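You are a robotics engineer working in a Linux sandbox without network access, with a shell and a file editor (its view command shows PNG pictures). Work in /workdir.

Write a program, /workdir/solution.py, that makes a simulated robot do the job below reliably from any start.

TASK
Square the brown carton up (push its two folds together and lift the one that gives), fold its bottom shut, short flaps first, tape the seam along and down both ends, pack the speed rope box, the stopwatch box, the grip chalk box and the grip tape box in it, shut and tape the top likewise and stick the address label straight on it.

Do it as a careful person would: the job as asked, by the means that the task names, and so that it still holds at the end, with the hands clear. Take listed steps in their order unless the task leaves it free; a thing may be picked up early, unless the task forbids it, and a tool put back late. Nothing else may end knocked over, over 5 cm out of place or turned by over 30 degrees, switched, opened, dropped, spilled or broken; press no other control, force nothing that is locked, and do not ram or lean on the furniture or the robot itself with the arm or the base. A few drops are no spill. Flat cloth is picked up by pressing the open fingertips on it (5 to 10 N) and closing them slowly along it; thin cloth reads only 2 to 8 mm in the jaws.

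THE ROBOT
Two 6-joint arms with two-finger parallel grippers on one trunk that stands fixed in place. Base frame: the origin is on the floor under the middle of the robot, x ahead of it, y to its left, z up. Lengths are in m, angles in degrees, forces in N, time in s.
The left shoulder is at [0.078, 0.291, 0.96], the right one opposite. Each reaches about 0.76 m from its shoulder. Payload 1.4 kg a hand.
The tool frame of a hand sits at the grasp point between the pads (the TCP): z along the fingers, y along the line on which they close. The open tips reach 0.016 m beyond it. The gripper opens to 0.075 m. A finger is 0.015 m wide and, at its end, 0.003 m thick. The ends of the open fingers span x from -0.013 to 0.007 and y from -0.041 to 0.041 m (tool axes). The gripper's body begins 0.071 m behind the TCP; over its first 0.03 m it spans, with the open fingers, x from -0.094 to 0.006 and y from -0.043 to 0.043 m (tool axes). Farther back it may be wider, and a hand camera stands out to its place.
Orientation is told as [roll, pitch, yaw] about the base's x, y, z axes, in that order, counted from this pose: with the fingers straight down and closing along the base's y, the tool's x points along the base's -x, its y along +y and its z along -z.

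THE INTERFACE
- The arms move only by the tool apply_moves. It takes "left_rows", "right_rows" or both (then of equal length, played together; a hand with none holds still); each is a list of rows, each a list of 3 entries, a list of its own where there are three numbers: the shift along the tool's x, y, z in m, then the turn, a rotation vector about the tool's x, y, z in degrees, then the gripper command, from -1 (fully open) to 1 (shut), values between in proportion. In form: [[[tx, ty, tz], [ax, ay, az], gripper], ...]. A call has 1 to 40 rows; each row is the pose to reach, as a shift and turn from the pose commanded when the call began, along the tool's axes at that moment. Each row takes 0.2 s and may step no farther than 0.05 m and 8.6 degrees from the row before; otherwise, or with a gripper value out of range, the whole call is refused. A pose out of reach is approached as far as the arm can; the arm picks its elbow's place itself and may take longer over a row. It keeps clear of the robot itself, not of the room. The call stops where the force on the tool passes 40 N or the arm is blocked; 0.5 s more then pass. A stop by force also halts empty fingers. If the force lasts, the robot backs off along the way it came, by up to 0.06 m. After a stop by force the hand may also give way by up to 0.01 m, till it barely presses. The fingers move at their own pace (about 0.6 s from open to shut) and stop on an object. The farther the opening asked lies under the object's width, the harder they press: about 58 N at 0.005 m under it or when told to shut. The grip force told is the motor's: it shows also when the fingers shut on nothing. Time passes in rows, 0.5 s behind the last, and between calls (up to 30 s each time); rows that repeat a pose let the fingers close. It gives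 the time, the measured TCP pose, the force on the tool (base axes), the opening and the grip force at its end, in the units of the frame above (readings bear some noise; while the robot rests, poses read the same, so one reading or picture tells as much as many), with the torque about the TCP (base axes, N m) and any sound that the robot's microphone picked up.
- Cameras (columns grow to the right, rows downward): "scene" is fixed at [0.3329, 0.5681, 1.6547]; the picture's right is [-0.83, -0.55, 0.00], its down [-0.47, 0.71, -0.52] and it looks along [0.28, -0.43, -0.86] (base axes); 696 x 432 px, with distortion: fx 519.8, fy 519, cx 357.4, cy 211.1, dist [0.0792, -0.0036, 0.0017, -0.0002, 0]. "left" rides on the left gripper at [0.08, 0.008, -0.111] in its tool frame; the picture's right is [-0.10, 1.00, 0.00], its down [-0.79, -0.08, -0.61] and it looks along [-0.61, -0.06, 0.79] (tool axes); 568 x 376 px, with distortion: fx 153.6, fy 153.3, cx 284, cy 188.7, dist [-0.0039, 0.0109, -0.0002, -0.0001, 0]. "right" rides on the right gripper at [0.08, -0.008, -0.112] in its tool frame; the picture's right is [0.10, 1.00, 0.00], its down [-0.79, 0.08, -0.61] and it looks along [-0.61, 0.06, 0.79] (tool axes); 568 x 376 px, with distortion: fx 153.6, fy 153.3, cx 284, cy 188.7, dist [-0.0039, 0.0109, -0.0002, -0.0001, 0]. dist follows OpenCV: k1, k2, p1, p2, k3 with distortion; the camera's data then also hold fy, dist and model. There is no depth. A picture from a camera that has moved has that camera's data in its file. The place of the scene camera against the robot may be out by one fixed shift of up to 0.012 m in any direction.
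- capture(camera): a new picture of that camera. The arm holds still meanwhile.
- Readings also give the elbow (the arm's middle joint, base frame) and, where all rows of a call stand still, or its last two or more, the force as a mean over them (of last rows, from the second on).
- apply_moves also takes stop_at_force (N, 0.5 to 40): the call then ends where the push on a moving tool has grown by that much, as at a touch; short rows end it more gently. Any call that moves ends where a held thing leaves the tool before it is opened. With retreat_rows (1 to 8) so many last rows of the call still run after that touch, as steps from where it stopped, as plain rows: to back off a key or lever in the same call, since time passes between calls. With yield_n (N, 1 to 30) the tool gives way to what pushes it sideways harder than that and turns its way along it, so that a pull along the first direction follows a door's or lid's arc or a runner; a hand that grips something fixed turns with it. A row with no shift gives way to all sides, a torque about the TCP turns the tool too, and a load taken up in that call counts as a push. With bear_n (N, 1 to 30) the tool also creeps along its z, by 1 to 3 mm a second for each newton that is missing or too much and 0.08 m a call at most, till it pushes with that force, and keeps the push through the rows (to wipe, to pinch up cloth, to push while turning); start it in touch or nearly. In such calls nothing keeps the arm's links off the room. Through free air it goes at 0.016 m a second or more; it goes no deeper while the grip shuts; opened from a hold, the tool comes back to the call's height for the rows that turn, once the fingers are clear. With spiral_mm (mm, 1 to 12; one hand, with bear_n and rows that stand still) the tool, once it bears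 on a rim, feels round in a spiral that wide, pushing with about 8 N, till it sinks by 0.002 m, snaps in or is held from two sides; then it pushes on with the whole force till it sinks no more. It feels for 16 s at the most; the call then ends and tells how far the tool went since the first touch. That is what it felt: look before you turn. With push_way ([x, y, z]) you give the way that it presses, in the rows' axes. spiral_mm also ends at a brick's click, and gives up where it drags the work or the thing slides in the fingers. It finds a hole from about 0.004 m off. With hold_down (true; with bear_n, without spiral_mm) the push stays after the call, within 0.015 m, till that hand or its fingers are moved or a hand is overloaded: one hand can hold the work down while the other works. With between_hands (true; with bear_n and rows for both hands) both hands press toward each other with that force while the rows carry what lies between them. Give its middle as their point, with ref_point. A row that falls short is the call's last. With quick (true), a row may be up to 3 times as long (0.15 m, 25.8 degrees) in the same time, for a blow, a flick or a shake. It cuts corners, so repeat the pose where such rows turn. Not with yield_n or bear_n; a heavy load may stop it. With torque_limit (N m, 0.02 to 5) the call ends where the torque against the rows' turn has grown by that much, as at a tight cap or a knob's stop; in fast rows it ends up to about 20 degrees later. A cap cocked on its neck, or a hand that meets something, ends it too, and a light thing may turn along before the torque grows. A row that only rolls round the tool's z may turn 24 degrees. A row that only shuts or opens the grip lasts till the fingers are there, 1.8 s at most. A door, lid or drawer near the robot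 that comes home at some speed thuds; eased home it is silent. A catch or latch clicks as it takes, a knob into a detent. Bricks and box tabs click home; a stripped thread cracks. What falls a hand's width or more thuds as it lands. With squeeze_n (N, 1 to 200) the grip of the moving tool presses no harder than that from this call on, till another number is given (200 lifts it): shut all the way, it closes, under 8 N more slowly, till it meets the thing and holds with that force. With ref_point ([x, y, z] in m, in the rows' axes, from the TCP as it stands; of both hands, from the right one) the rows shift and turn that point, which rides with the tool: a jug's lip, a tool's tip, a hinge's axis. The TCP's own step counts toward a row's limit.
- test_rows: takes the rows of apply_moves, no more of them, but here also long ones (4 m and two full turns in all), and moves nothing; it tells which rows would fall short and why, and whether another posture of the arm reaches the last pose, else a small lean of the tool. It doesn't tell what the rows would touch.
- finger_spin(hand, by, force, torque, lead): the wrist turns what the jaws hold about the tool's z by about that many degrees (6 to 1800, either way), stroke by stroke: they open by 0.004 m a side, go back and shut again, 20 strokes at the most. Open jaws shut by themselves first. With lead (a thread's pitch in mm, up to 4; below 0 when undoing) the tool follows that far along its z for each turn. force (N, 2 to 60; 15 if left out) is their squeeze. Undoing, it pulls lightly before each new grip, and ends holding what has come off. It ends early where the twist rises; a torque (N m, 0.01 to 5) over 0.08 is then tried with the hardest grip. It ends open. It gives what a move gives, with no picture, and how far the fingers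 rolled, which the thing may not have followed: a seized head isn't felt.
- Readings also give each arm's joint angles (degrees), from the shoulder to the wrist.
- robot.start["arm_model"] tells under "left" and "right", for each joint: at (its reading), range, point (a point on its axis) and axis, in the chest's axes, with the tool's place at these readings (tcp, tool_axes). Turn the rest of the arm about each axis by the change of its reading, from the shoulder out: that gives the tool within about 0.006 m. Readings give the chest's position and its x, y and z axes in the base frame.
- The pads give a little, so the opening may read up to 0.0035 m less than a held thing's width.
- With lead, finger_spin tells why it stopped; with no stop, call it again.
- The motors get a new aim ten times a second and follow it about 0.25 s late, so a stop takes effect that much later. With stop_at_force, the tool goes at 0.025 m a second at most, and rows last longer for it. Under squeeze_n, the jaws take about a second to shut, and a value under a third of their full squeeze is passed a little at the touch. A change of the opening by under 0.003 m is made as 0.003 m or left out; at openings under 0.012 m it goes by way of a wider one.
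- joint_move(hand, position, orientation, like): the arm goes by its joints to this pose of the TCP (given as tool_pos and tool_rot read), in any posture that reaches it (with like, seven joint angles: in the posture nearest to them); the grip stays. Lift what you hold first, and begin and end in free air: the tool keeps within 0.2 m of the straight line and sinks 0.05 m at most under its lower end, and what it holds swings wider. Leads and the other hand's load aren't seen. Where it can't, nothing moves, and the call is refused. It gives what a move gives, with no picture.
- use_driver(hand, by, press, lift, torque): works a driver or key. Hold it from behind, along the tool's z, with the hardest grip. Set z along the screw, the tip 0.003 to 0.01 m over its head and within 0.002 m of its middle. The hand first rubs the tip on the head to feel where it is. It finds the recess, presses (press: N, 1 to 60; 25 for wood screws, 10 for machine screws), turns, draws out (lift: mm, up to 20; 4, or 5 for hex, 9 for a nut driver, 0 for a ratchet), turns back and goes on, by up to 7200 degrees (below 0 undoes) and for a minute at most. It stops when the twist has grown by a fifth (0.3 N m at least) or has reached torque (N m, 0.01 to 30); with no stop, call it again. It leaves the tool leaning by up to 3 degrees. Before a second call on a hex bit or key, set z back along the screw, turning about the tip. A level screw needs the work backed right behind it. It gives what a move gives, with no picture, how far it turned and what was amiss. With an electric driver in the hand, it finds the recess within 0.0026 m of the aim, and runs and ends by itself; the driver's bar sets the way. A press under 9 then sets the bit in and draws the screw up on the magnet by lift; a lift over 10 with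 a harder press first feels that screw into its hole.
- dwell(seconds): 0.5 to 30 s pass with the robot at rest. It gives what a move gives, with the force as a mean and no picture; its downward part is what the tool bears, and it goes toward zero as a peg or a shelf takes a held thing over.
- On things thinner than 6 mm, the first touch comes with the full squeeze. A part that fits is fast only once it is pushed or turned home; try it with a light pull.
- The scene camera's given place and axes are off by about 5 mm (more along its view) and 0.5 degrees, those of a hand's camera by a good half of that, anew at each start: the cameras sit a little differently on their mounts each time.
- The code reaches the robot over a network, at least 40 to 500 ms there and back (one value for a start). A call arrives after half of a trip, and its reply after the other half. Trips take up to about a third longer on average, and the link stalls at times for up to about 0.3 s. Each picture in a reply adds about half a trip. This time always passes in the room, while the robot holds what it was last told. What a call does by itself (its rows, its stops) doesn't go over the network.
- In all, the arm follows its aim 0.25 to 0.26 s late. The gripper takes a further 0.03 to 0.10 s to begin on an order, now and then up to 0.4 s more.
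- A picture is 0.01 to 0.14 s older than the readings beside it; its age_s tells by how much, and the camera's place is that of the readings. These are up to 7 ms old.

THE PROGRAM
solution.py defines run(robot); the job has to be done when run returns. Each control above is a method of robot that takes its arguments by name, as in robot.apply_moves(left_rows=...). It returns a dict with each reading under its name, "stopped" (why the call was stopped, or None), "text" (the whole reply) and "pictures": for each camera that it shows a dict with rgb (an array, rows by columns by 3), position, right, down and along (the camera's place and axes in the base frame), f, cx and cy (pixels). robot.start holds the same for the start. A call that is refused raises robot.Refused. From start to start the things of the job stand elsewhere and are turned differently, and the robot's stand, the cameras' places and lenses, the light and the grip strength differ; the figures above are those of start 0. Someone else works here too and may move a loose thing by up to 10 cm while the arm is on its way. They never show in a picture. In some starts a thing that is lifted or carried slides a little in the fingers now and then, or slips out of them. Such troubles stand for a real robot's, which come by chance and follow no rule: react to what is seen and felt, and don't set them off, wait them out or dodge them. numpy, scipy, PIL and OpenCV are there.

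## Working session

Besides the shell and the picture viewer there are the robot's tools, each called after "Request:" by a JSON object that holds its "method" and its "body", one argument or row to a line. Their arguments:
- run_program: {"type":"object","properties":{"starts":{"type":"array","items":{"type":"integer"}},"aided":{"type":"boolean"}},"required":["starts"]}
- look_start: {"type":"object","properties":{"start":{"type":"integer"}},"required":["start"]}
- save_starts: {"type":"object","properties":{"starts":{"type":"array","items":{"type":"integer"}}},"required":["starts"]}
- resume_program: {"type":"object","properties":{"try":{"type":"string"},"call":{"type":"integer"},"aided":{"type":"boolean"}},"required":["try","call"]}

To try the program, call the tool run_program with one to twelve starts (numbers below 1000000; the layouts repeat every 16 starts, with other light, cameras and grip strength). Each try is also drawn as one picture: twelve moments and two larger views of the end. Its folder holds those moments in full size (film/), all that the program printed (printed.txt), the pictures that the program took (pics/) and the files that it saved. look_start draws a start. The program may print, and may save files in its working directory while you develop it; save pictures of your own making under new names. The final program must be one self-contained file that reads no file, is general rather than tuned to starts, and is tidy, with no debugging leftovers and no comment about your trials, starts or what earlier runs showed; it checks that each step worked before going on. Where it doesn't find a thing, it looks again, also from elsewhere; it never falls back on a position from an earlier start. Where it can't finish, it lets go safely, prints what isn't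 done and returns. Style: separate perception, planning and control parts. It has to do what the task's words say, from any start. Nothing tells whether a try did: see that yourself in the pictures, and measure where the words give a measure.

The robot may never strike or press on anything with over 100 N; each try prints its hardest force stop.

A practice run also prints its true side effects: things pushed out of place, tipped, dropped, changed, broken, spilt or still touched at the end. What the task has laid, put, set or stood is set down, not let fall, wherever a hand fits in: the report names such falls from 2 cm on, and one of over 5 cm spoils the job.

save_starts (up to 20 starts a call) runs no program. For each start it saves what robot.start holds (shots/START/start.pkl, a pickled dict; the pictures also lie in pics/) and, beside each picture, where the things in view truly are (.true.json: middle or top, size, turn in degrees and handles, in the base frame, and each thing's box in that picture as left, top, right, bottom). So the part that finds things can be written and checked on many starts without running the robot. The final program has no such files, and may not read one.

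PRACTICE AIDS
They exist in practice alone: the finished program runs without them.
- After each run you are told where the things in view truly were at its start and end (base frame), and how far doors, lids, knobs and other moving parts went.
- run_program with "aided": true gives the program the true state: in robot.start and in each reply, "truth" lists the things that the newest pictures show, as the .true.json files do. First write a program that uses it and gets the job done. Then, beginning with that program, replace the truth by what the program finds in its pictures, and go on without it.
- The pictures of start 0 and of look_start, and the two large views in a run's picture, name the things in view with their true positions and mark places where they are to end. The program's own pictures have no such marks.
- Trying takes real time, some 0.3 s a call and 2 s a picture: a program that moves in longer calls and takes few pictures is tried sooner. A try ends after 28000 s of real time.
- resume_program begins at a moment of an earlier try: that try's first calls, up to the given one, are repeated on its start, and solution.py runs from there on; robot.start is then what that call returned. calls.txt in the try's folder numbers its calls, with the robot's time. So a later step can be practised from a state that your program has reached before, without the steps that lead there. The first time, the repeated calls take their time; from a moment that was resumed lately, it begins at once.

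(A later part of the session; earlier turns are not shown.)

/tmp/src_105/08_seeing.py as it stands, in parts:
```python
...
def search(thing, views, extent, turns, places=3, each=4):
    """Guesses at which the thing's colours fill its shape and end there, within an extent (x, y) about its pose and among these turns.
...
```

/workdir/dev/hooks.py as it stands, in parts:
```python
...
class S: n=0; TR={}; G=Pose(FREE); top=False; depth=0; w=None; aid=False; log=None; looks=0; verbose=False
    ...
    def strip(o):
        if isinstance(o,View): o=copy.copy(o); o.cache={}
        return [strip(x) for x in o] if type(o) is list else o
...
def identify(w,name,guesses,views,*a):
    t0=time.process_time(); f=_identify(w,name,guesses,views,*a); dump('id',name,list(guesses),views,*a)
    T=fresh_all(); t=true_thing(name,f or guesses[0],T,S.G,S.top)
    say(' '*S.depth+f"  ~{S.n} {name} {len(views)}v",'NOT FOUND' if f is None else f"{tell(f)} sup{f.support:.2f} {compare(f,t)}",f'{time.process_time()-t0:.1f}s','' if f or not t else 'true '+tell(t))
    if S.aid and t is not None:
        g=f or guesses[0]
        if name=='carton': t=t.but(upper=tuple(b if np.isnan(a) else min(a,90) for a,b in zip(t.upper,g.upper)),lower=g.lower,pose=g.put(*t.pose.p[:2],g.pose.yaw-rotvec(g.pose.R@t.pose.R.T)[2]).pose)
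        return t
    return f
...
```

Request:
{"method": "run_program", "body": {
  "starts": [16,17,18,19,21,22,23,26],
  "aided": true
}}

```text
start 16: the program ran to its end; ended at 1990 s after 771 calls; force stops 0; side effects: none; picture: runs/105_start16/film.png
truly, at the start (base frame, m): brown carton middle [0.466, 0.002, 0.724], turned -81.0 degrees; speed rope box middle [0.679, 0.26, 0.738], turned -22.0 degrees; brown carton inside top [0.424, -0.004, 0.8], turned -81.0 degrees; stopwatch box middle [0.444, 0.216, 0.734], turned -116.0 degrees; grip chalk box middle [0.757, 0.124, 0.738], turned -25.0 degrees; grip tape box middle [0.513, 0.374, 0.737], turned 161.0 degrees; address label middle [0.783, -0.256, 0.795], turned -75.0 degrees; brown carton front bottom flap middle [0.381, -0.011, 0.724], turned to 0.0 degrees (shut 90.0, open 0.0); brown carton left bottom flap middle [0.381, 0.015, 0.73], turned to 0.0 degrees (shut 90.0, open 0.0); brown carton back bottom flap middle [0.403, -0.159, 0.733], turned to 0.0 degrees (shut 90.0, open 0.0); brown carton right bottom flap middle [0.411, -0.183, 0.726], turned to -0.0 degrees (shut 90.0, open 0.0); brown carton left wall middle [0.462, 0.027, 0.73], turned to 2.0 degrees (shut 90.0, open 0.0); brown carton back wall middle [0.488, -0.146, 0.733], turned to 178.0 degrees (shut 90.0, open 0.0); brown carton right wall middle [0.492, -0.171, 0.726], turned to 2.0 degrees (shut 90.0, open 0.0); brown carton left top flap middle [0.544, 0.039, 0.73], turned to 0.0 degrees (shut 90.0, open 0.0); brown carton front top flap middle [0.551, 0.015, 0.724], turned to 0.0 degrees (shut 90.0, open 0.0)
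truly, at the end (base frame, m): brown carton middle [0.502, -0.147, 0.772], turned -177.0 degrees; address label middle [0.5, -0.105, 0.823], turned -88.0 degrees; red tape gun middle [0.571, -0.447, 0.749], turned 11.0 degrees; brown carton front top flap middle [0.5, -0.109, 0.82], turned to 90.0 degrees (shut 90.0, open 0.0); brown carton right top flap middle [0.434, -0.074, 0.816], turned to 89.8 degrees (shut 90.0, open 0.0); brown carton right wall middle [0.396, -0.076, 0.772], turned to 89.8 degrees (shut 90.0, open 0.0); brown carton left top flap middle [0.561, -0.067, 0.816], turned to 89.8 degrees (shut 90.0, open 0.0); brown carton back top flap middle [0.495, -0.032, 0.82], turned to 90.1 degrees (shut 90.0, open 0.0); game ball middle [0.455, -0.715, 0.733], turned 90.0 degrees
truly, parts that move: brown carton front bottom flap turns from 90 (shut) to 0 (open) degrees: 0 at the start, -10.7 to 90.3 on the way, 90 at the end; brown carton left bottom flap turns from 90 (shut) to 0 (open) degrees: 0 at the start, 0 to 129.9 on the way, 89.7 at the end; brown carton back bottom flap turns from 90 (shut) to 0 (open) degrees: 0 at the start, -16.2 to 90.3 on the way, 90 at the end; brown carton right bottom flap turns from 90 (shut) to 0 (open) degrees: -0 at the start, -0 to 149 on the way, 89.7 at the end; brown carton left wall turns from 90 (shut) to 0 (open) degrees: 2 at the start, 2 to 135 on the way, 89.8 at the end; brown carton back wall turns from 90 (shut) to 0 (open) degrees: 178 at the start, 45 to 178 on the way, 90.2 at the end; brown carton right wall turns from 90 (shut) to 0 (open) degrees: 2 at the start, 2 to 135 on the way, 89.8 at the end; brown carton left top flap turns from 90 (shut) to 0 (open) degrees: 0 at the start, 0 to 130.9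 on the way, 89.8 at the end
While trying to move the speed rope box: the fingers did not get hold of the speed rope box
While trying to move the speed rope box: the speed rope box has been moved
DONE

start 17: the program ran to its end; ended at 2041 s after 827 calls; force stops 0; side effects: none; picture: runs/105_start17/film.png
truly, at the start (base frame, m): brown carton middle [0.435, -0.14, 0.724], turned -70.0 degrees; speed rope box middle [0.369, 0.236, 0.738], turned 163.0 degrees; brown carton inside top [0.395, -0.154, 0.8], turned -70.0 degrees; stopwatch box middle [0.359, 0.11, 0.734], turned 106.0 degrees; grip chalk box middle [0.458, 0.129, 0.738], turned -37.0 degrees; grip tape box middle [0.627, -0.068, 0.737], turned -94.0 degrees; address label middle [0.678, -0.369, 0.795], turned -96.0 degrees; brown carton front bottom flap middle [0.353, -0.169, 0.724], turned to 0.0 degrees (shut 90.0, open 0.0); brown carton left bottom flap middle [0.349, -0.144, 0.73], turned to 0.0 degrees (shut 90.0, open 0.0); brown carton back bottom flap middle [0.404, -0.31, 0.733], turned to 0.0 degrees (shut 90.0, open 0.0); brown carton right bottom flap middle [0.416, -0.332, 0.726], turned to -0.0 degrees (shut 90.0, open 0.0); brown carton left wall middle [0.426, -0.116, 0.73], turned to 2.0 degrees (shut 90.0, open 0.0); brown carton back wall middle [0.485, -0.281, 0.733], turned to 178.0 degrees (shut 90.0, open 0.0); brown carton right wall middle [0.493, -0.305, 0.726], turned to 2.0 degrees (shut 90.0, open 0.0); brown carton left top flap middle [0.504, -0.088, 0.73], turned to 0.0 degrees (shut 90.0, open 0.0); brown carton front top flap middle [0.516, -0.111, 0.724], turned to 0.0 degrees (shut 90.0, open 0.0)
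truly, at the end (base frame, m): brown carton middle [0.454, -0.137, 0.772], turned -179.0 degrees; address label middle [0.451, -0.094, 0.822], turned -92.0 degrees; brown carton front top flap middle [0.454, -0.099, 0.82], turned to 90.2 degrees (shut 90.0, open 0.0); red tape gun middle [0.506, -0.576, 0.749], turned -5.0 degrees; brown carton right top flap middle [0.389, -0.061, 0.816], turned to 89.9 degrees (shut 90.0, open 0.0); brown carton left top flap middle [0.517, -0.059, 0.816], turned to 89.9 degrees (shut 90.0, open 0.0); label feeder middle [0.718, -0.374, 0.757], turned -96.0 degrees; brown carton right wall middle [0.351, -0.061, 0.772], turned to 89.8 degrees (shut 90.0, open 0.0); brown carton back top flap middle [0.452, -0.021, 0.82], turned to 90.2 degrees (shut 90.0, open 0.0); brown carton left wall middle [0.555, -0.058, 0.772], turned to 89.8 degrees (shut 90.0, open 0.0)
truly, parts that move: brown carton front bottom flap turns from 90 (shut) to 0 (open) degrees: 0 at the start, -9.1 to 90.3 on the way, 90 at the end; brown carton left bottom flap turns from 90 (shut) to 0 (open) degrees: 0 at the start, 0 to 135.2 on the way, 89.7 at the end; brown carton back bottom flap turns from 90 (shut) to 0 (open) degrees: 0 at the start, -15 to 90.3 on the way, 90 at the end; brown carton right bottom flap turns from 90 (shut) to 0 (open) degrees: -0 at the start, -0 to 137.3 on the way, 89.7 at the end; brown carton left wall turns from 90 (shut) to 0 (open) degrees: 2 at the start, 2 to 135 on the way, 89.8 at the end; brown carton back wall turns from 90 (shut) to 0 (open) degrees: 178 at the start, 45 to 178 on the way, 90.2 at the end; brown carton right wall turns from 90 (shut) to 0 (open) degrees: 2 at the start, 2 to 135 on the way, 89.8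 at the end; brown carton left top flap turns from 90 (shut) to 0 (open) degrees: 0 at the start, 0 to 131 on the way, 89.9 at the end
While trying to square the carton up: stopped in row 19 (right hand): the held thing left the tool; the commanded pose is now the measured one
While trying to spread the long flaps: a pose was out of reach
While trying to move the stopwatch box: the right hand cannot reach [0.368, 0.107, 0.744]
While trying to lay the label on: stopped in row 7 (right hand): the held thing left the tool; the commanded pose is now the measured one
DONE

start 18: the program ran to its end; ended at 2023 s after 806 calls; force stops 1, the hardest at 40 N; side effects: none; picture: runs/105_start18/film.png
truly, at the start (base frame, m): brown carton middle [0.435, -0.045, 0.724], turned -90.0 degrees; speed rope box middle [0.387, 0.276, 0.738], turned 138.0 degrees; brown carton inside top [0.393, -0.045, 0.8], turned -90.0 degrees; stopwatch box middle [0.434, 0.149, 0.734], turned 12.0 degrees; grip chalk box middle [0.543, 0.303, 0.738], turned 156.0 degrees; grip tape box middle [0.623, 0.078, 0.738], turned -139.0 degrees; address label middle [0.636, -0.31, 0.795], turned -90.0 degrees; brown carton front bottom flap middle [0.349, -0.045, 0.724], turned to 0.0 degrees (shut 90.0, open 0.0); brown carton left bottom flap middle [0.353, -0.02, 0.73], turned to 0.0 degrees (shut 90.0, open 0.0); brown carton back bottom flap middle [0.349, -0.195, 0.733], turned to 0.0 degrees (shut 90.0, open 0.0); brown carton left wall middle [0.435, -0.02, 0.73], turned to 2.0 degrees (shut 90.0, open 0.0); brown carton right bottom flap middle [0.353, -0.22, 0.726], turned to -0.0 degrees (shut 90.0, open 0.0); brown carton back wall middle [0.435, -0.195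, 0.733], turned to 178.0 degrees (shut 90.0, open 0.0); brown carton right wall middle [0.435, -0.22, 0.726], turned to 2.0 degrees (shut 90.0, open 0.0); brown carton left top flap middle [0.517, -0.02, 0.73], turned to 0.0 degrees (shut 90.0, open 0.0); brown carton front top flap middle [0.521, -0.045, 0.724], turned to 0.0 degrees (shut 90.0, open 0.0)
truly, at the end (base frame, m): brown carton middle [0.475, -0.156, 0.772], turned -179.0 degrees; address label middle [0.475, -0.114, 0.822], turned -91.0 degrees; red tape gun middle [0.467, -0.477, 0.749], turned 10.0 degrees; brown carton front top flap middle [0.475, -0.118, 0.82], turned to 90.2 degrees (shut 90.0, open 0.0); brown carton right top flap middle [0.41, -0.08, 0.816], turned to 89.9 degrees (shut 90.0, open 0.0); label feeder middle [0.676, -0.31, 0.757], turned -90.0 degrees; brown carton left top flap middle [0.537, -0.078, 0.816], turned to 89.9 degrees (shut 90.0, open 0.0); brown carton right wall middle [0.372, -0.081, 0.772], turned to 89.9 degrees (shut 90.0, open 0.0); brown carton back top flap middle [0.473, -0.04, 0.82], turned to 90.2 degrees (shut 90.0, open 0.0); brown carton left wall middle [0.576, -0.077, 0.772], turned to 89.9 degrees (shut 90.0, open 0.0)
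truly, parts that move: brown carton front bottom flap turns from 90 (shut) to 0 (open) degrees: 0 at the start, -10.9 to 90.3 on the way, 90 at the end; brown carton left bottom flap turns from 90 (shut) to 0 (open) degrees: 0 at the start, 0 to 130.8 on the way, 89.7 at the end; brown carton back bottom flap turns from 90 (shut) to 0 (open) degrees: 0 at the start, -12.1 to 90.3 on the way, 90 at the end; brown carton left wall turns from 90 (shut) to 0 (open) degrees: 2 at the start, 2 to 135 on the way, 89.9 at the end; brown carton right bottom flap turns from 90 (shut) to 0 (open) degrees: -0 at the start, -0 to 137.8 on the way, 89.7 at the end; brown carton back wall turns from 90 (shut) to 0 (open) degrees: 178 at the start, 45 to 178 on the way, 90.1 at the end; brown carton right wall turns from 90 (shut) to 0 (open) degrees: 2 at the start, 2 to 135 on the way, 89.9 at the end; brown carton left top flap turns from 90 (shut) to 0 (open) degrees: 0 at the start, 0 to 124.4 on the way, 89.9 at the end
While trying to square the carton up: stopped in row 4 (right hand): the force on the tool passed its limit at 40 N (the readings are from after the stop); the commanded pose is now the measured one
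While trying to move the grip tape box: the grip tape box has been moved
While trying to move the stopwatch box: the stopwatch box has been moved
While trying to tape the seam: the fingers did not get hold of the flap
DONE

start 19: the program ran to its end; ended at 1915 s after 730 calls; force stops 0; side effects: none; picture: runs/105_start19/film.png
truly, at the start (base frame, m): brown carton middle [0.482, -0.024, 0.724], turned -102.0 degrees; speed rope box middle [0.516, 0.324, 0.738], turned 65.0 degrees; brown carton inside top [0.441, -0.016, 0.8], turned -102.0 degrees; stopwatch box middle [0.387, 0.178, 0.735], turned 100.0 degrees; grip chalk box middle [0.701, -0.032, 0.738], turned -16.0 degrees; grip tape box middle [0.638, 0.22, 0.737], turned 117.0 degrees; address label middle [0.746, -0.263, 0.795], turned -77.0 degrees; brown carton left bottom flap middle [0.406, 0.017, 0.73], turned to 0.0 degrees (shut 90.0, open 0.0); brown carton front bottom flap middle [0.397, -0.007, 0.724], turned to 0.0 degrees (shut 90.0, open 0.0); brown carton left wall middle [0.487, 0.0, 0.73], turned to 2.0 degrees (shut 90.0, open 0.0); red tape gun middle [0.51, -0.42, 0.749], turned 1.0 degrees; brown carton left top flap middle [0.568, -0.016, 0.73], turned to 0.0 degrees (shut 90.0, open 0.0); brown carton front top flap middle [0.567, -0.042, 0.724], turned to 0.0 degrees (shut 90.0, open 0.0); brown carton right bottom flap middle [0.366, -0.179, 0.726], turned to -0.0 degrees (shut 90.0, open 0.0); game ball middle [0.405, -0.715, 0.733], turned 90.0 degrees; brown carton back bottom flap middle [0.367, -0.153, 0.733], turned to 0.0 degrees (shut 90.0, open 0.0)
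truly, at the end (base frame, m): brown carton middle [0.499, -0.169, 0.772], turned -180.0 degrees; address label middle [0.498, -0.126, 0.822], turned -90.0 degrees; red tape gun middle [0.516, -0.422, 0.749], turned 1.0 degrees; brown carton front top flap middle [0.499, -0.131, 0.82], turned to 90.2 degrees (shut 90.0, open 0.0); brown carton right top flap middle [0.435, -0.092, 0.816], turned to 89.9 degrees (shut 90.0, open 0.0); brown carton right wall middle [0.397, -0.093, 0.772], turned to 89.7 degrees (shut 90.0, open 0.0); brown carton left top flap middle [0.562, -0.092, 0.816], turned to 89.9 degrees (shut 90.0, open 0.0); brown carton back top flap middle [0.498, -0.054, 0.82], turned to 90.2 degrees (shut 90.0, open 0.0); game ball middle [0.405, -0.715, 0.733], turned 90.0 degrees; brown carton left wall middle [0.6, -0.092, 0.772], turned to 89.7 degrees (shut 90.0, open 0.0)
truly, parts that move: brown carton left bottom flap turns from 90 (shut) to 0 (open) degrees: 0 at the start, 0 to 134.3 on the way, 89.7 at the end; brown carton front bottom flap turns from 90 (shut) to 0 (open) degrees: 0 at the start, -11.1 to 90.3 on the way, 90 at the end; brown carton left wall turns from 90 (shut) to 0 (open) degrees: 2 at the start, 2 to 135 on the way, 89.7 at the end; brown carton left top flap turns from 90 (shut) to 0 (open) degrees: 0 at the start, 0 to 127.3 on the way, 89.9 at the end; brown carton front top flap turns from 90 (shut) to 0 (open) degrees: 0 at the start, -122.7 to 90.3 on the way, 90.2 at the end; brown carton right bottom flap turns from 90 (shut) to 0 (open) degrees: -0 at the start, -0 to 135.3 on the way, 89.7 at the end; brown carton back bottom flap turns from 90 (shut) to 0 (open) degrees: 0 at the start, -15.3 to 90.3 on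 the way, 90 at the end; brown carton right wall turns from 90 (shut) to 0 (open) degrees: 2 at the start, 2 to 135 on the way, 89.7 at the end
While trying to lay the tape gun ready: stopped in row 6 (right hand): the held thing left the tool; the commanded pose is now the measured one
DONE

start 21: the program ran to its end; ended at 2070 s after 866 calls; force stops 0; side effects: none; picture: runs/105_start21/film.png
truly, at the start (base frame, m): brown carton middle [0.406, -0.024, 0.724], turned -109.0 degrees; speed rope box middle [0.364, 0.33, 0.738], turned 129.0 degrees; brown carton inside top [0.367, -0.01, 0.8], turned -109.0 degrees; stopwatch box middle [0.37, 0.187, 0.735], turned 110.0 degrees; grip chalk box middle [0.507, 0.194, 0.738], turned -17.0 degrees; grip tape box middle [0.543, 0.324, 0.737], turned 36.0 degrees; address label middle [0.619, -0.237, 0.795], turned -106.0 degrees; brown carton back bottom flap middle [0.275, -0.137, 0.733], turned to 0.0 degrees (shut 90.0, open 0.0); brown carton front bottom flap middle [0.325, 0.005, 0.724], turned to 0.0 degrees (shut 90.0, open 0.0); brown carton left bottom flap middle [0.337, 0.027, 0.73], turned to 0.0 degrees (shut 90.0, open 0.0); brown carton back wall middle [0.357, -0.165, 0.733], turned to 178.0 degrees (shut 90.0, open 0.0); brown carton left wall middle [0.415, 0.0, 0.73], turned to 2.0 degrees (shut 90.0, open 0.0); brown carton back top flap middle [0.438, -0.194, 0.733], turned to 0.0 degrees (shut 90.0, open 0.0); brown carton left top flap middle [0.493, -0.027, 0.73], turned to 0.0 degrees (shut 90.0, open 0.0); brown carton front top flap middle [0.488, -0.052, 0.724], turned to 0.0 degrees (shut 90.0, open 0.0)
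truly, at the end (base frame, m): brown carton middle [0.458, -0.055, 0.772], turned -177.0 degrees; address label middle [0.457, -0.013, 0.822], turned -89.0 degrees; red tape gun middle [0.489, -0.463, 0.749], turned -6.0 degrees; brown carton back wall middle [0.451, 0.099, 0.772], turned to 90.3 degrees (shut 90.0, open 0.0); brown carton back top flap middle [0.453, 0.06, 0.82], turned to 90.2 degrees (shut 90.0, open 0.0); label feeder middle [0.658, -0.248, 0.757], turned -106.0 degrees; brown carton right top flap middle [0.391, 0.019, 0.816], turned to 89.9 degrees (shut 90.0, open 0.0); brown carton front top flap middle [0.457, -0.017, 0.82], turned to 90.2 degrees (shut 90.0, open 0.0); brown carton left top flap middle [0.518, 0.024, 0.816], turned to 89.9 degrees (shut 90.0, open 0.0)
truly, parts that move: brown carton back bottom flap turns from 90 (shut) to 0 (open) degrees: 0 at the start, -18 to 90.3 on the way, 90 at the end; brown carton front bottom flap turns from 90 (shut) to 0 (open) degrees: 0 at the start, -8.7 to 90.3 on the way, 90 at the end; brown carton left bottom flap turns from 90 (shut) to 0 (open) degrees: 0 at the start, 0 to 131 on the way, 89.7 at the end; brown carton back wall turns from 90 (shut) to 0 (open) degrees: 178 at the start, 45 to 178 on the way, 90.3 at the end; brown carton left wall turns from 90 (shut) to 0 (open) degrees: 2 at the start, 2 to 135 on the way, 89.7 at the end; brown carton back top flap turns from 90 (shut) to 0 (open) degrees: 0 at the start, -120.8 to 90.3 on the way, 90.2 at the end; brown carton left top flap turns from 90 (shut) to 0 (open) degrees: 0 at the start, 0 to 131 on the way, 89.9 at the end; brown carton front top flap turns from 90 (shut) to 0 (open) degrees: 0 at the start, -123.6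 to 90.3 on the way, 90.2 at the end
While trying to square the carton up: the fingers slipped off the folds
While trying to square the carton up: the fingers slipped off the folds
While trying to square the carton up: the fingers slipped off the folds
While trying to square the carton up: the fingers slipped off the folds
While trying to square the carton up: the fingers slipped off the folds
While trying to square the carton up: the fingers slipped off the folds
While trying to square the carton up: the fingers slipped off the folds
While trying to move the grip tape box: the left hand cannot reach [0.557, 0.319, 0.75]
DONE

start 22: the program ran to its end; ended at 788 s after 353 calls; force stops 0; side effects: none; picture: runs/105_start22/film.png
truly, at the start (base frame, m): brown carton middle [0.398, 0.011, 0.724], turned -75.0 degrees; speed rope box middle [0.458, 0.352, 0.738], turned 28.0 degrees; brown carton inside top [0.357, 0.001, 0.8], turned -75.0 degrees; stopwatch box middle [0.324, 0.199, 0.734], turned -13.0 degrees; grip chalk box middle [0.277, 0.293, 0.738], turned 153.0 degrees; grip tape box middle [0.486, 0.231, 0.737], turned 42.0 degrees; address label middle [0.658, -0.239, 0.795], turned -85.0 degrees; brown carton back bottom flap middle [0.352, -0.155, 0.733], turned to 0.0 degrees (shut 90.0, open 0.0); brown carton front bottom flap middle [0.314, -0.01, 0.724], turned to 0.0 degrees (shut 90.0, open 0.0); brown carton left bottom flap middle [0.312, 0.015, 0.73], turned to 0.0 degrees (shut 90.0, open 0.0); brown carton back wall middle [0.436, -0.134, 0.733], turned to 178.0 degrees (shut 90.0, open 0.0); brown carton left wall middle [0.392, 0.036, 0.73], turned to 2.0 degrees (shut 90.0, open 0.0); brown carton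 back top flap middle [0.519, -0.112, 0.733], turned to 0.0 degrees (shut 90.0, open 0.0); brown carton left top flap middle [0.471, 0.057, 0.73], turned to 0.0 degrees (shut 90.0, open 0.0); brown carton front top flap middle [0.481, 0.033, 0.724], turned to 0.0 degrees (shut 90.0, open 0.0); carton leaflet middle [0.723, 0.126, 0.853], turned -100.0 degrees
truly, at the end (base frame, m): brown carton middle [0.317, 0.196, 0.723], turned -75.0 degrees; speed rope box middle [0.454, 0.365, 0.738], turned 17.0 degrees; brown carton inside top [0.276, 0.186, 0.8], turned -75.0 degrees; stopwatch box middle [0.32, 0.373, 0.734], turned -3.0 degrees; grip chalk box middle [0.26, 0.314, 0.738], turned -166.0 degrees; grip tape box middle [0.492, 0.235, 0.737], turned 38.0 degrees; address label middle [0.658, -0.239, 0.795], turned -85.0 degrees; brown carton back wall middle [0.344, 0.096, 0.836], turned to 134.0 degrees (shut 90.0, open 0.0); brown carton left wall middle [0.304, 0.244, 0.78], turned to 46.0 degrees (shut 90.0, open 0.0); brown carton back top flap middle [0.428, 0.119, 0.836], turned to 0.1 degrees (shut 90.0, open 0.0); brown carton left top flap middle [0.384, 0.265, 0.779], turned to 0.2 degrees (shut 90.0, open 0.0); brown carton left bottom flap middle [0.225, 0.222, 0.78], turned to 0.0 degrees (shut 90.0, open 0.0); brown carton back bottom flap middle [0.261, 0.074, 0.836], turned to 0.0 degrees (shut 90.0, open 0.0); brown carton right wall middle [0.357, 0.048, 0.78], turned to 46.0 degrees (shut 90.0, open 0.0); brown carton front top flap middle [0.4, 0.218, 0.723], turned to 0.7 degrees (shut 90.0, open 0.0); brown carton right top flap middle [0.437, 0.07, 0.779], turned to -0.0 degrees (shut 90.0, open 0.0)
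truly, parts that move: brown carton back bottom flap turns from 90 (shut) to 0 (open) degrees: 0 at the start, 0 to 0 on the way, 0 at the end; brown carton front bottom flap turns from 90 (shut) to 0 (open) degrees: 0 at the start, 0 to 1.1 on the way, 0.9 at the end; brown carton left bottom flap turns from 90 (shut) to 0 (open) degrees: 0 at the start, 0 to 0 on the way, 0 at the end; brown carton back wall turns from 90 (shut) to 0 (open) degrees: 178 at the start, 82.6 to 178 on the way, 134 at the end; brown carton left wall turns from 90 (shut) to 0 (open) degrees: 2 at the start, 2 to 97.4 on the way, 46 at the end; brown carton back top flap turns from 90 (shut) to 0 (open) degrees: 0 at the start, 0 to 0.1 on the way, 0.1 at the end; brown carton left top flap turns from 90 (shut) to 0 (open) degrees: 0 at the start, 0 to 0.2 on the way, 0.2 at the end; brown carton front top flap turns from 90 (shut) to 0 (open) degrees: 0 at the start, 0 to 1 on the way, 0.7 at the end
While trying to square the carton up: stopped in row 18 (right hand): the held thing left the tool; the commanded pose is now the measured one
While trying to square the carton up: stopped in row 11 (right hand): the held thing left the tool; the commanded pose is now the measured one
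While trying to square the carton up: stopped in row 6 (right hand): the held thing left the tool; the commanded pose is now the measured one
While trying to square the carton up: a pose was out of reach
While trying to square the carton up: a pose was out of reach
While trying to square the carton up: a pose was out of reach
While trying to square the carton up: the fingers slipped off the folds
While trying to square the carton up: the fingers slipped off the folds
While trying to square the carton up: the fingers slipped off the folds
While trying to square the carton up: the fingers slipped off the folds
While trying to square the carton up: the fingers slipped off the folds
While trying to square the carton up: the fingers slipped off the folds
While trying to square the carton up: the fingers slipped off the folds
STOPPED could not square the carton up

start 23: the program ran to its end; ended at 1893 s after 760 calls; force stops 0; side effects: none; picture: runs/105_start23/film.png
truly, at the start (base frame, m): brown carton middle [0.366, 0.0, 0.724], turned -72.0 degrees; speed rope box middle [0.294, 0.314, 0.738], turned -157.0 degrees; brown carton inside top [0.326, -0.013, 0.8], turned -72.0 degrees; stopwatch box middle [0.599, 0.152, 0.734], turned 96.0 degrees; grip chalk box middle [0.424, 0.281, 0.738], turned -72.0 degrees; grip tape box middle [0.587, 0.332, 0.737], turned -101.0 degrees; address label middle [0.627, -0.277, 0.795], turned -103.0 degrees; brown carton front bottom flap middle [0.284, -0.027, 0.724], turned to 0.0 degrees (shut 90.0, open 0.0); brown carton left bottom flap middle [0.28, -0.002, 0.73], turned to 0.0 degrees (shut 90.0, open 0.0); brown carton left wall middle [0.358, 0.024, 0.73], turned to 2.0 degrees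 (shut 90.0, open 0.0); brown carton back bottom flap middle [0.331, -0.169, 0.733], turned to 0.0 degrees (shut 90.0, open 0.0); brown carton back wall middle [0.413, -0.142, 0.733], turned to 178.0 degrees (shut 90.0, open 0.0); brown carton right bottom flap middle [0.342, -0.192, 0.726], turned to -0.0 degrees (shut 90.0, open 0.0); brown carton left top flap middle [0.436, 0.05, 0.73], turned to 0.0 degrees (shut 90.0, open 0.0); brown carton front top flap middle [0.448, 0.027, 0.724], turned to 0.0 degrees (shut 90.0, open 0.0); brown carton back top flap middle [0.495, -0.115, 0.733], turned to 0.0 degrees (shut 90.0, open 0.0)
truly, at the end (base frame, m): brown carton middle [0.468, -0.104, 0.772], turned -177.0 degrees; address label middle [0.465, -0.064, 0.822], turned -90.0 degrees; red tape gun middle [0.518, -0.466, 0.749], turned 1.0 degrees; brown carton front top flap middle [0.466, -0.066, 0.82], turned to 90.2 degrees (shut 90.0, open 0.0); label feeder middle [0.666, -0.286, 0.757], turned -103.0 degrees; brown carton right top flap middle [0.4, -0.031, 0.816], turned to 89.9 degrees (shut 90.0, open 0.0); brown carton left top flap middle [0.527, -0.024, 0.816], turned to 89.9 degrees (shut 90.0, open 0.0); brown carton right wall middle [0.362, -0.033, 0.772], turned to 89.8 degrees (shut 90.0, open 0.0); brown carton back top flap middle [0.461, 0.011, 0.82], turned to 90.2 degrees (shut 90.0, open 0.0); game ball middle [0.305, -0.715, 0.733], turned 90.0 degrees
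truly, parts that move: brown carton front bottom flap turns from 90 (shut) to 0 (open) degrees: 0 at the start, -11.2 to 90.3 on the way, 90 at the end; brown carton left bottom flap turns from 90 (shut) to 0 (open) degrees: 0 at the start, 0 to 127.3 on the way, 89.7 at the end; brown carton left wall turns from 90 (shut) to 0 (open) degrees: 2 at the start, 2 to 135 on the way, 89.8 at the end; brown carton back bottom flap turns from 90 (shut) to 0 (open) degrees: 0 at the start, -13 to 90.3 on the way, 90 at the end; brown carton back wall turns from 90 (shut) to 0 (open) degrees: 178 at the start, 45 to 178 on the way, 90.2 at the end; brown carton right bottom flap turns from 90 (shut) to 0 (open) degrees: -0 at the start, -0 to 137.2 on the way, 89.7 at the end; brown carton left top flap turns from 90 (shut) to 0 (open) degrees: 0 at the start, 0 to 130.9 on the way, 89.9 at the end; brown carton front top flap turns from 90 (shut) to 0 (open) degrees: 0 at the start, -127.2 to 90.3 on the way, 90.2 at the end
While trying to move the grip tape box: the fingers met something
While trying to move the stopwatch box: the fingers did not get hold of the stopwatch box
While trying to move the stopwatch box: the stopwatch box has been moved
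While trying to move the carton: stopped in row 11 (right hand): the arm was blocked (hand on something outside); the commanded pose is now the measured one
DONE

start 26: the program ran to its end; ended at 1544 s after 622 calls; force stops 0; side effects: none; picture: runs/105_start26/film.png
truly, at the start (base frame, m): brown carton middle [0.423, -0.068, 0.724], turned -94.0 degrees; speed rope box middle [0.388, 0.155, 0.738], turned 1.0 degrees; brown carton inside top [0.381, -0.065, 0.8], turned -94.0 degrees; stopwatch box middle [0.612, 0.281, 0.734], turned -6.0 degrees; grip chalk box middle [0.568, 0.14, 0.738], turned 2.0 degrees; grip tape box middle [0.684, -0.065, 0.737], turned 67.0 degrees; address label middle [0.737, -0.311, 0.795], turned -117.0 degrees; brown carton back bottom flap middle [0.328, -0.212, 0.733], turned to 0.0 degrees (shut 90.0, open 0.0); brown carton back wall middle [0.414, -0.218, 0.733], turned to 178.0 degrees (shut 90.0, open 0.0); brown carton right bottom flap middle [0.33, -0.238, 0.726], turned to -0.0 degrees (shut 90.0, open 0.0); brown carton right wall middle [0.413, -0.243, 0.726], turned to 2.0 degrees (shut 90.0, open 0.0); brown carton front bottom flap middle [0.337, -0.063, 0.724], turned to 0.0 degrees (shut 90.0, open 0.0); brown carton left bottom flap middle [0.343, -0.038, 0.73], turned to 0.0 degrees (shut 90.0, open 0.0); brown carton left wall middle [0.425, -0.043, 0.73], turned to 2.0 degrees (shut 90.0, open 0.0); brown carton back top flap middle [0.5, -0.223, 0.733], turned to 0.0 degrees (shut 90.0, open 0.0); brown carton right top flap middle [0.495, -0.248, 0.726], turned to -0.0 degrees (shut 90.0, open 0.0)
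truly, at the end (base frame, m): brown carton middle [0.418, -0.347, 0.772], turned -144.0 degrees; speed rope box middle [0.345, -0.285, 0.747], turned 63.0 degrees; stopwatch box middle [0.39, -0.307, 0.765], turned -54.0 degrees; grip chalk box middle [0.456, -0.273, 0.747], turned -53.0 degrees; grip tape box middle [0.332, -0.348, 0.782], turned -47.0 degrees; address label middle [0.737, -0.311, 0.795], turned -117.0 degrees; brown carton right top flap middle [0.29, -0.346, 0.854], turned to -0.4 degrees (shut 90.0, open 0.0); brown carton front top flap middle [0.437, -0.373, 0.84], turned to -58.7 degrees (shut 90.0, open 0.0); brown carton back top flap middle [0.309, -0.2, 0.845], turned to -48.9 degrees (shut 90.0, open 0.0); brown carton left top flap middle [0.454, -0.225, 0.854], turned to 0.0 degrees (shut 90.0, open 0.0); brown carton right wall middle [0.29, -0.345, 0.772], turned to 89.8 degrees (shut 90.0, open 0.0); brown carton back wall middle [0.326, -0.223, 0.772], turned to 90.2 degrees (shut 90.0, open 0.0); brown carton right bottom flap middle [0.321, -0.323, 0.727], turned to 89.8 degrees (shut 90.0, open 0.0); brown carton left wall middle [0.454, -0.225, 0.772], turned to 89.8 degrees (shut 90.0, open 0.0); brown carton front bottom flap middle [0.395, -0.316, 0.724], turned to 90.1 degrees (shut 90.0, open 0.0); brown carton back bottom flap middle [0.349, -0.254, 0.724], turned to 90.1 degrees (shut 90.0, open 0.0)
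truly, parts that move: brown carton back bottom flap turns from 90 (shut) to 0 (open) degrees: 0 at the start, -14.6 to 90.3 on the way, 90.1 at the end; brown carton back wall turns from 90 (shut) to 0 (open) degrees: 178 at the start, 45 to 178 on the way, 90.2 at the end; brown carton right bottom flap turns from 90 (shut) to 0 (open) degrees: -0 at the start, -0 to 140.2 on the way, 89.8 at the end; brown carton right wall turns from 90 (shut) to 0 (open) degrees: 2 at the start, 2 to 135 on the way, 89.8 at the end; brown carton front bottom flap turns from 90 (shut) to 0 (open) degrees: 0 at the start, -10.2 to 90.3 on the way, 90.1 at the end; brown carton left bottom flap turns from 90 (shut) to 0 (open) degrees: 0 at the start, 0 to 129.4 on the way, 89.8 at the end; brown carton left wall turns from 90 (shut) to 0 (open) degrees: 2 at the start, 2 to 135 on the way, 89.8 at the end; brown carton back top flap turns from 90 (shut) to 0 (open) degrees: 0 at the start, -121.2 to 1.5 on the way, -48.9 at the end
While trying to pack the grip tape box: the carton is nowhere to be seen
While trying to move the carton: the right hand cannot reach [0.305, -0.338, 0.931]
While trying to move the carton: the right hand cannot reach [0.303, -0.338, 0.931]
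While trying to move the carton: the right hand cannot reach [0.303, -0.339, 0.931]
While trying to move the carton: the right hand cannot reach [0.303, -0.337, 0.931]
While trying to move the carton: the right hand cannot reach [0.304, -0.337, 0.931]
STOPPED could not move the carton
```

```bash
cd /workdir; cat dev/tr.sh dev/m.sh; ls dev/*.py dev/*.sh | tr '\n' ' '; head -30 dev/src/00_geometry.py
```

```text
#!/bin/bash
# tr.sh run [first last]: compact trace
d=$(ls -d /workdir/runs/${1}*/ | tail -1)
grep -v "PRINT While" $d/trace.txt | sed -E 's/ zz1.0//g; s/([^0-9])0\.([0-9]{3})/\1.\2/g; s/-0\b/0/g; s/ [0-9.]+s *$//; s/ t0//; s/(grip |speed | box)//g; s/\[.stopped.*//; s/; the commanded.*//; s/ +/ /g; s/apply_moves None //' | awk -v a=${2:-0} -v b=${3:-99999} '{s=$0; sub(/^[ ~!]*/,"",s); n=s+0; if(n>0)m=n} m>=a && m<=b' | cut -c1-150
#!/bin/bash
# m.sh first last [run]: moves between these calls
d=$(ls -d /workdir/runs/${3:-}*/ | tail -1)
awk -v a=$1 -v b=$2 '$1>=a && $1<=b' $d/moves.txt | sed -E 's/ [0-9]+s ([a-z_]{1,7})[a-z_]*:/ \1:/; s/\[ +/[/g; s/ +/ /g; s/ w0\.0//g; s/ (bw|rw)=[-0-9]+//g; s/ [a-z]{3}=-?[01]\b//g; s/lag//g; s/, /,/g; s/([^0-9])0\.([0-9]{1,3})/\1.\2/g' | cut -c1-170
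dev/an1.py dev/an10.py dev/an11.py dev/an12.py dev/an13.py dev/an14.py dev/an15.py dev/an16.py dev/an17.py dev/an18.py dev/an19.py dev/an2.py dev/an20.py dev/an21.py dev/an22.py dev/an23.py dev/an24.py dev/an25.py dev/an26.py dev/an27.py dev/an28.py dev/an29.py dev/an3.py dev/an30.py dev/an31.py dev/an32.py dev/an4.py dev/an5.py dev/an6.py dev/an7.py dev/an8.py dev/an9.py dev/b1.py dev/b10.py dev/b11.py dev/b12.py dev/b13.py dev/b14.py dev/b15.py dev/b16.py dev/b2.py dev/b3.py dev/b4.py dev/b5.py dev/b6.py dev/b7.py dev/b8.py dev/b9.py dev/c1.py dev/c2.py dev/cb.py dev/de.py dev/dk.py dev/dk_old.py dev/dr.py dev/e1.py dev/e20.py dev/e21.py dev/e22.py dev/e23.py dev/ed.py dev/f1.py dev/f2.py dev/f3.py dev/f4.py dev/f5.py dev/f6.py dev/f7.py dev/f8.py dev/fl.py dev/g1.py dev/g2.py dev/g3.py dev/g4.py dev/g5.py dev/g6.py dev/g7.py dev/g8.py dev/h1.py dev/hist.py dev/hooks.py dev/ib.py dev/ih.py dev/ih2.py dev/kin0.py dev/kit.py dev/lk.py dev/lk2.py dev/m.sh dev/mock.py dev/p.sh dev/pb.py dev/px.py dev/px2.py dev/q.py dev/q2.py dev/r.sh dev/sh.py dev/sv.py dev/t.py dev/tr.sh dev/vs.py dev/why.py dev/x.py import contextlib
import copy
import functools
import itertools
import math
import re

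import cv2
import numpy as np
from scipy.linalg import block_diag
from scipy.spatial.transform import Rotation

# =====================================================================================
# Geometry: rotations, the arms' kinematics, cameras
# =====================================================================================

HANDS = ("left", "right")
OTHER, SIDE = {"left": "right", "right": "left"}, {"left": -1, "right": 1}
X, Y, Z = np.eye(3)
FREE = np.zeros(3)
SHUT, WIDE, TIP = 0.0, 0.075, 0.016 * Z
FINGERS_DOWN = np.diag([-1.0, 1.0, -1.0])


class Failed(Exception):
    """A step that could not be done or confirmed."""


def vec(*values):
    return np.array(values, float)
```

View /workdir/runs/105_start19/film.png

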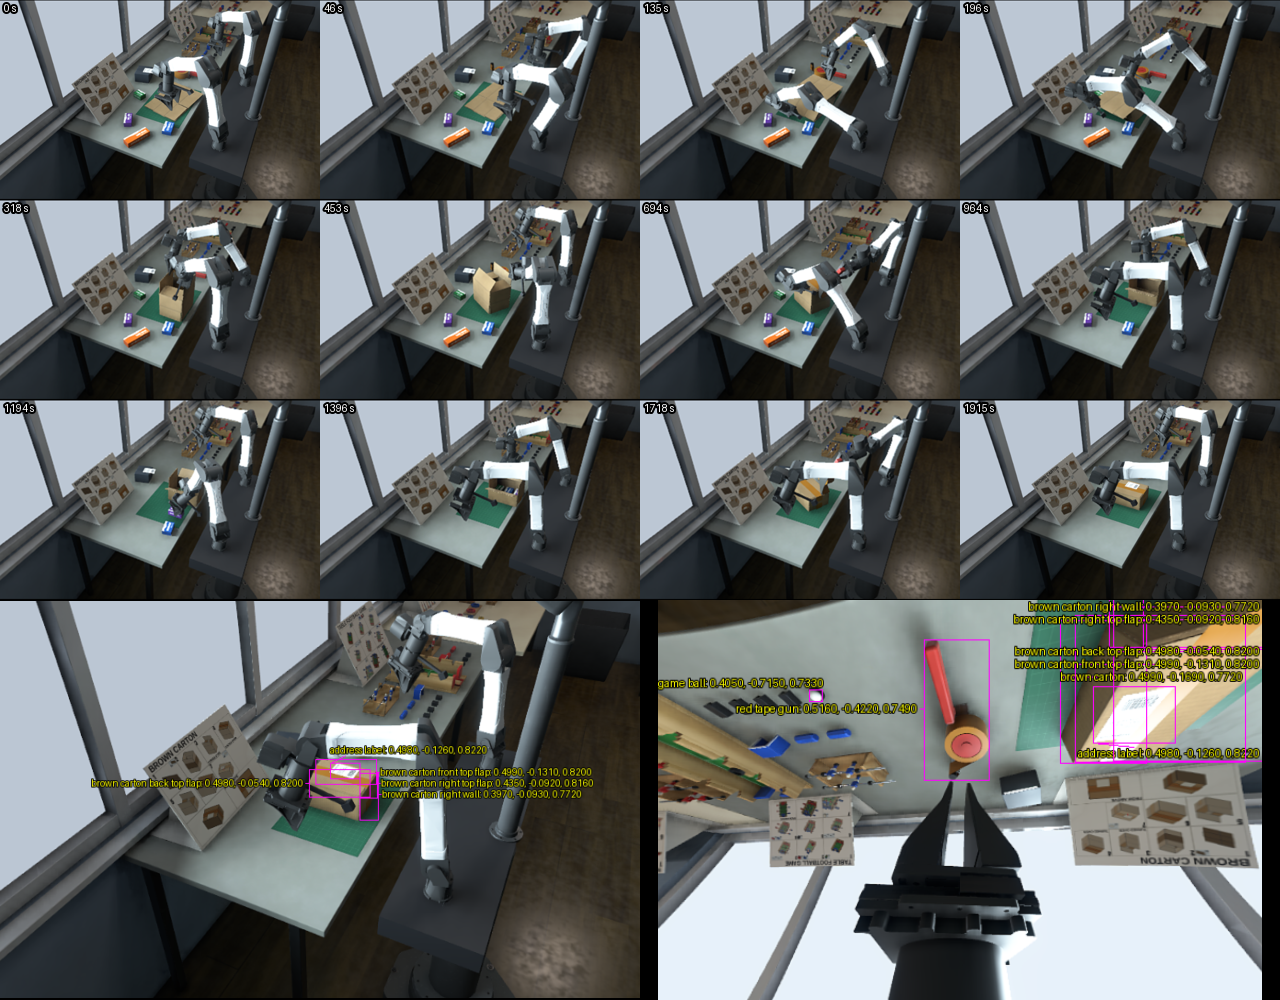

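```bash
cd /workdir/dev; cat > errs.py <<'E'
"""errs.py run: looks that were off, from the traces"""
import sys,glob,re
for d in sorted(glob.glob(f'/workdir/runs/{sys.argv[1]}*')):
    out=[]; N=0; skill=''
    for l in open(d+'/trace.txt'):
        m=re.match(r' *\d+ \d+s (\w+)',l)
        if m: skill=m[1]
        m=re.match(r' *~(\d+) ([a-z ]+) (\d+)v (.*)',l)
        if m:
            N+=1; e=re.search(r'sup([\d.]+) ERR (\S+),(\S+),(\S+) y(\S+) t(\d+)( sh(\S+) up\[(.*?)\])?',l); nm=m[2].replace(' box','').split()[-1]
            if 'NOT FOUND' in l: out.append(f'{m[1]} {nm} {m[3]}v NF')
            elif e:
                up=[abs(float(x)) for x in (e[9] or '').split() if x!='nan']
                if max(abs(float(e[2])),abs(float(e[3])))>7 or abs(float(e[5]))>3 or int(e[6])>6 or (e[8] and abs(float(e[8]))>6) or max(up+[0])>14 or 'WRONG' in l:
                    out.append(f"{m[1]} {skill[:9]} {nm} {m[3]}v {e[0][3:].replace('ERR ','').replace(' t0','').replace('nan','?').replace('-0','0')}")
        if 'judge_tape False' in l: out.append(l.strip())
    print(d.split('_start')[1],N,'looks:','; '.join(out))
E
python errs.py 105 | cut -c1-1500; grep -h "cargo" ../runs/105*/trace.txt | sed 's/  */ /g; s/\[ /[/g; s/\. / /g; s/\.\]/]/g; s/-0\b/0/g' | grep -v "box" | cut -c1-120
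```

```text
16 69 looks: 
17 78 looks: 255 gun 1v NF; 256 gun 1v NF; 257 gun 1v NF; 754 gun 1v NF; 755 gun 1v NF; 756 gun 1v NF
18 76 looks: 
19 68 looks: 428 chalk 1v NF; 429 chalk 1v NF; 430 chalk 1v NF
21 79 looks: 
22 32 looks: 125 recover carton 2v 0.66 1,-8,-5 y0.9 t5 sh1 up[-1 -1 -2 0]
23 68 looks: 
26 61 looks: 477 carton 2v NF; 479 carton 1v NF; 481 carton 1v NF; 486 carton 4v NF; 496 recover carton 3v 0.35 1,4,0 y0.5 sh0 up[3 0 -16 3]; 500 put_in carton 2v 0.40 2,3,0 y0.3 sh0 up[0 -1 -16 2]
 ~281 cargo tape gun moved [0 0 1] [0 -1 0] sup0.39 ERR(tool) [4 1 3] tilt 92 mine 92
 ~683 cargo tape gun moved [1 0 2] [0 -2 0] sup0.35 ERR(tool) [2 0 3] tilt 92 mine 93
 ~747 cargo address label moved [-3 0 1] [0 -2 0] sup0.37 ERR(tool) [-1 -1 -4] tilt 56 mine 54
 ~296 cargo tape gun moved [1 0 -1] [0 0 0] sup0.44 ERR(tool) [2 2 3] tilt 91 mine 90
 ~712 cargo tape gun moved [2 0 2] [0 -2 0] sup0.42 ERR(tool) [1 1 3] tilt 93 mine 93
 ~783 cargo address label moved [-8 0 1] [0 -5 0] sup0.42 ERR(tool) [-1 -3 -4] tilt 56 mine 53
 ~803 cargo address label moved [3 0 2] [0 3 0] sup0.54 ERR(tool) [-2 -3 -2] tilt 54 mine 52
 ~317 cargo tape gun moved [3 0 -1] [0 1 0] sup0.42 ERR(tool) [3 1 4] tilt 91 mine 90
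 ~716 cargo tape gun moved [6 0 3] [0 -3 0] sup0.39 ERR(tool) [2 1 4] tilt 95 mine 94
 ~783 cargo address label moved [-1 0 2] [0 -1 0] sup0.65 ERR(tool) [-3 -1 -4] tilt 54 mine 52
 ~268 cargo tape gun moved [1 0 0] [0 0 0] sup0.43 ERR(tool) [3 2 4] tilt 92 mine 91
 ~640 cargo tape gun moved [1 0 0] [0 0 0] sup0.39 ERR(tool) [3 2 4] tilt 92 mine 91
 ~708 cargo address label moved [0 0 0] [0 -1 0] sup0.69 ERR(tool) [-2 -2 -2] tilt 56 mine 53
 ~395 cargo tape gun moved [1 0 1] [0 -1 0] sup0.45 ERR(tool) [2 2 2] tilt 92 mine 92
 ~776 cargo tape gun moved [0 0 1] [0 -1 0] sup0.44 ERR(tool) [2 3 3] tilt 92 mine 92
 ~841 cargo address label moved [-2 0 0] [0 -2 0] sup0.49 ERR(tool) [-1 -2 -4] tilt 56 mine 54
 ~266 cargo tape gun moved [3 0 0] [0 -1 0] sup0.44 ERR(tool) [2 1 1] tilt 92 mine 92
 ~662 cargo tape gun moved [2 0 2] [0 -1 0] sup0.45 ERR(tool) [1 2 1] tilt 92 mine 92
 ~739 cargo address label moved [-3 0 3] [0 -3 0] sup0.34 ERR(tool) [0 -1 -4] tilt 56 mine 53
 ~259 cargo tape gun moved [1 0 0] [0 0 0] sup0.33 ERR(tool) [2 1 3] tilt 92 mine 91
```

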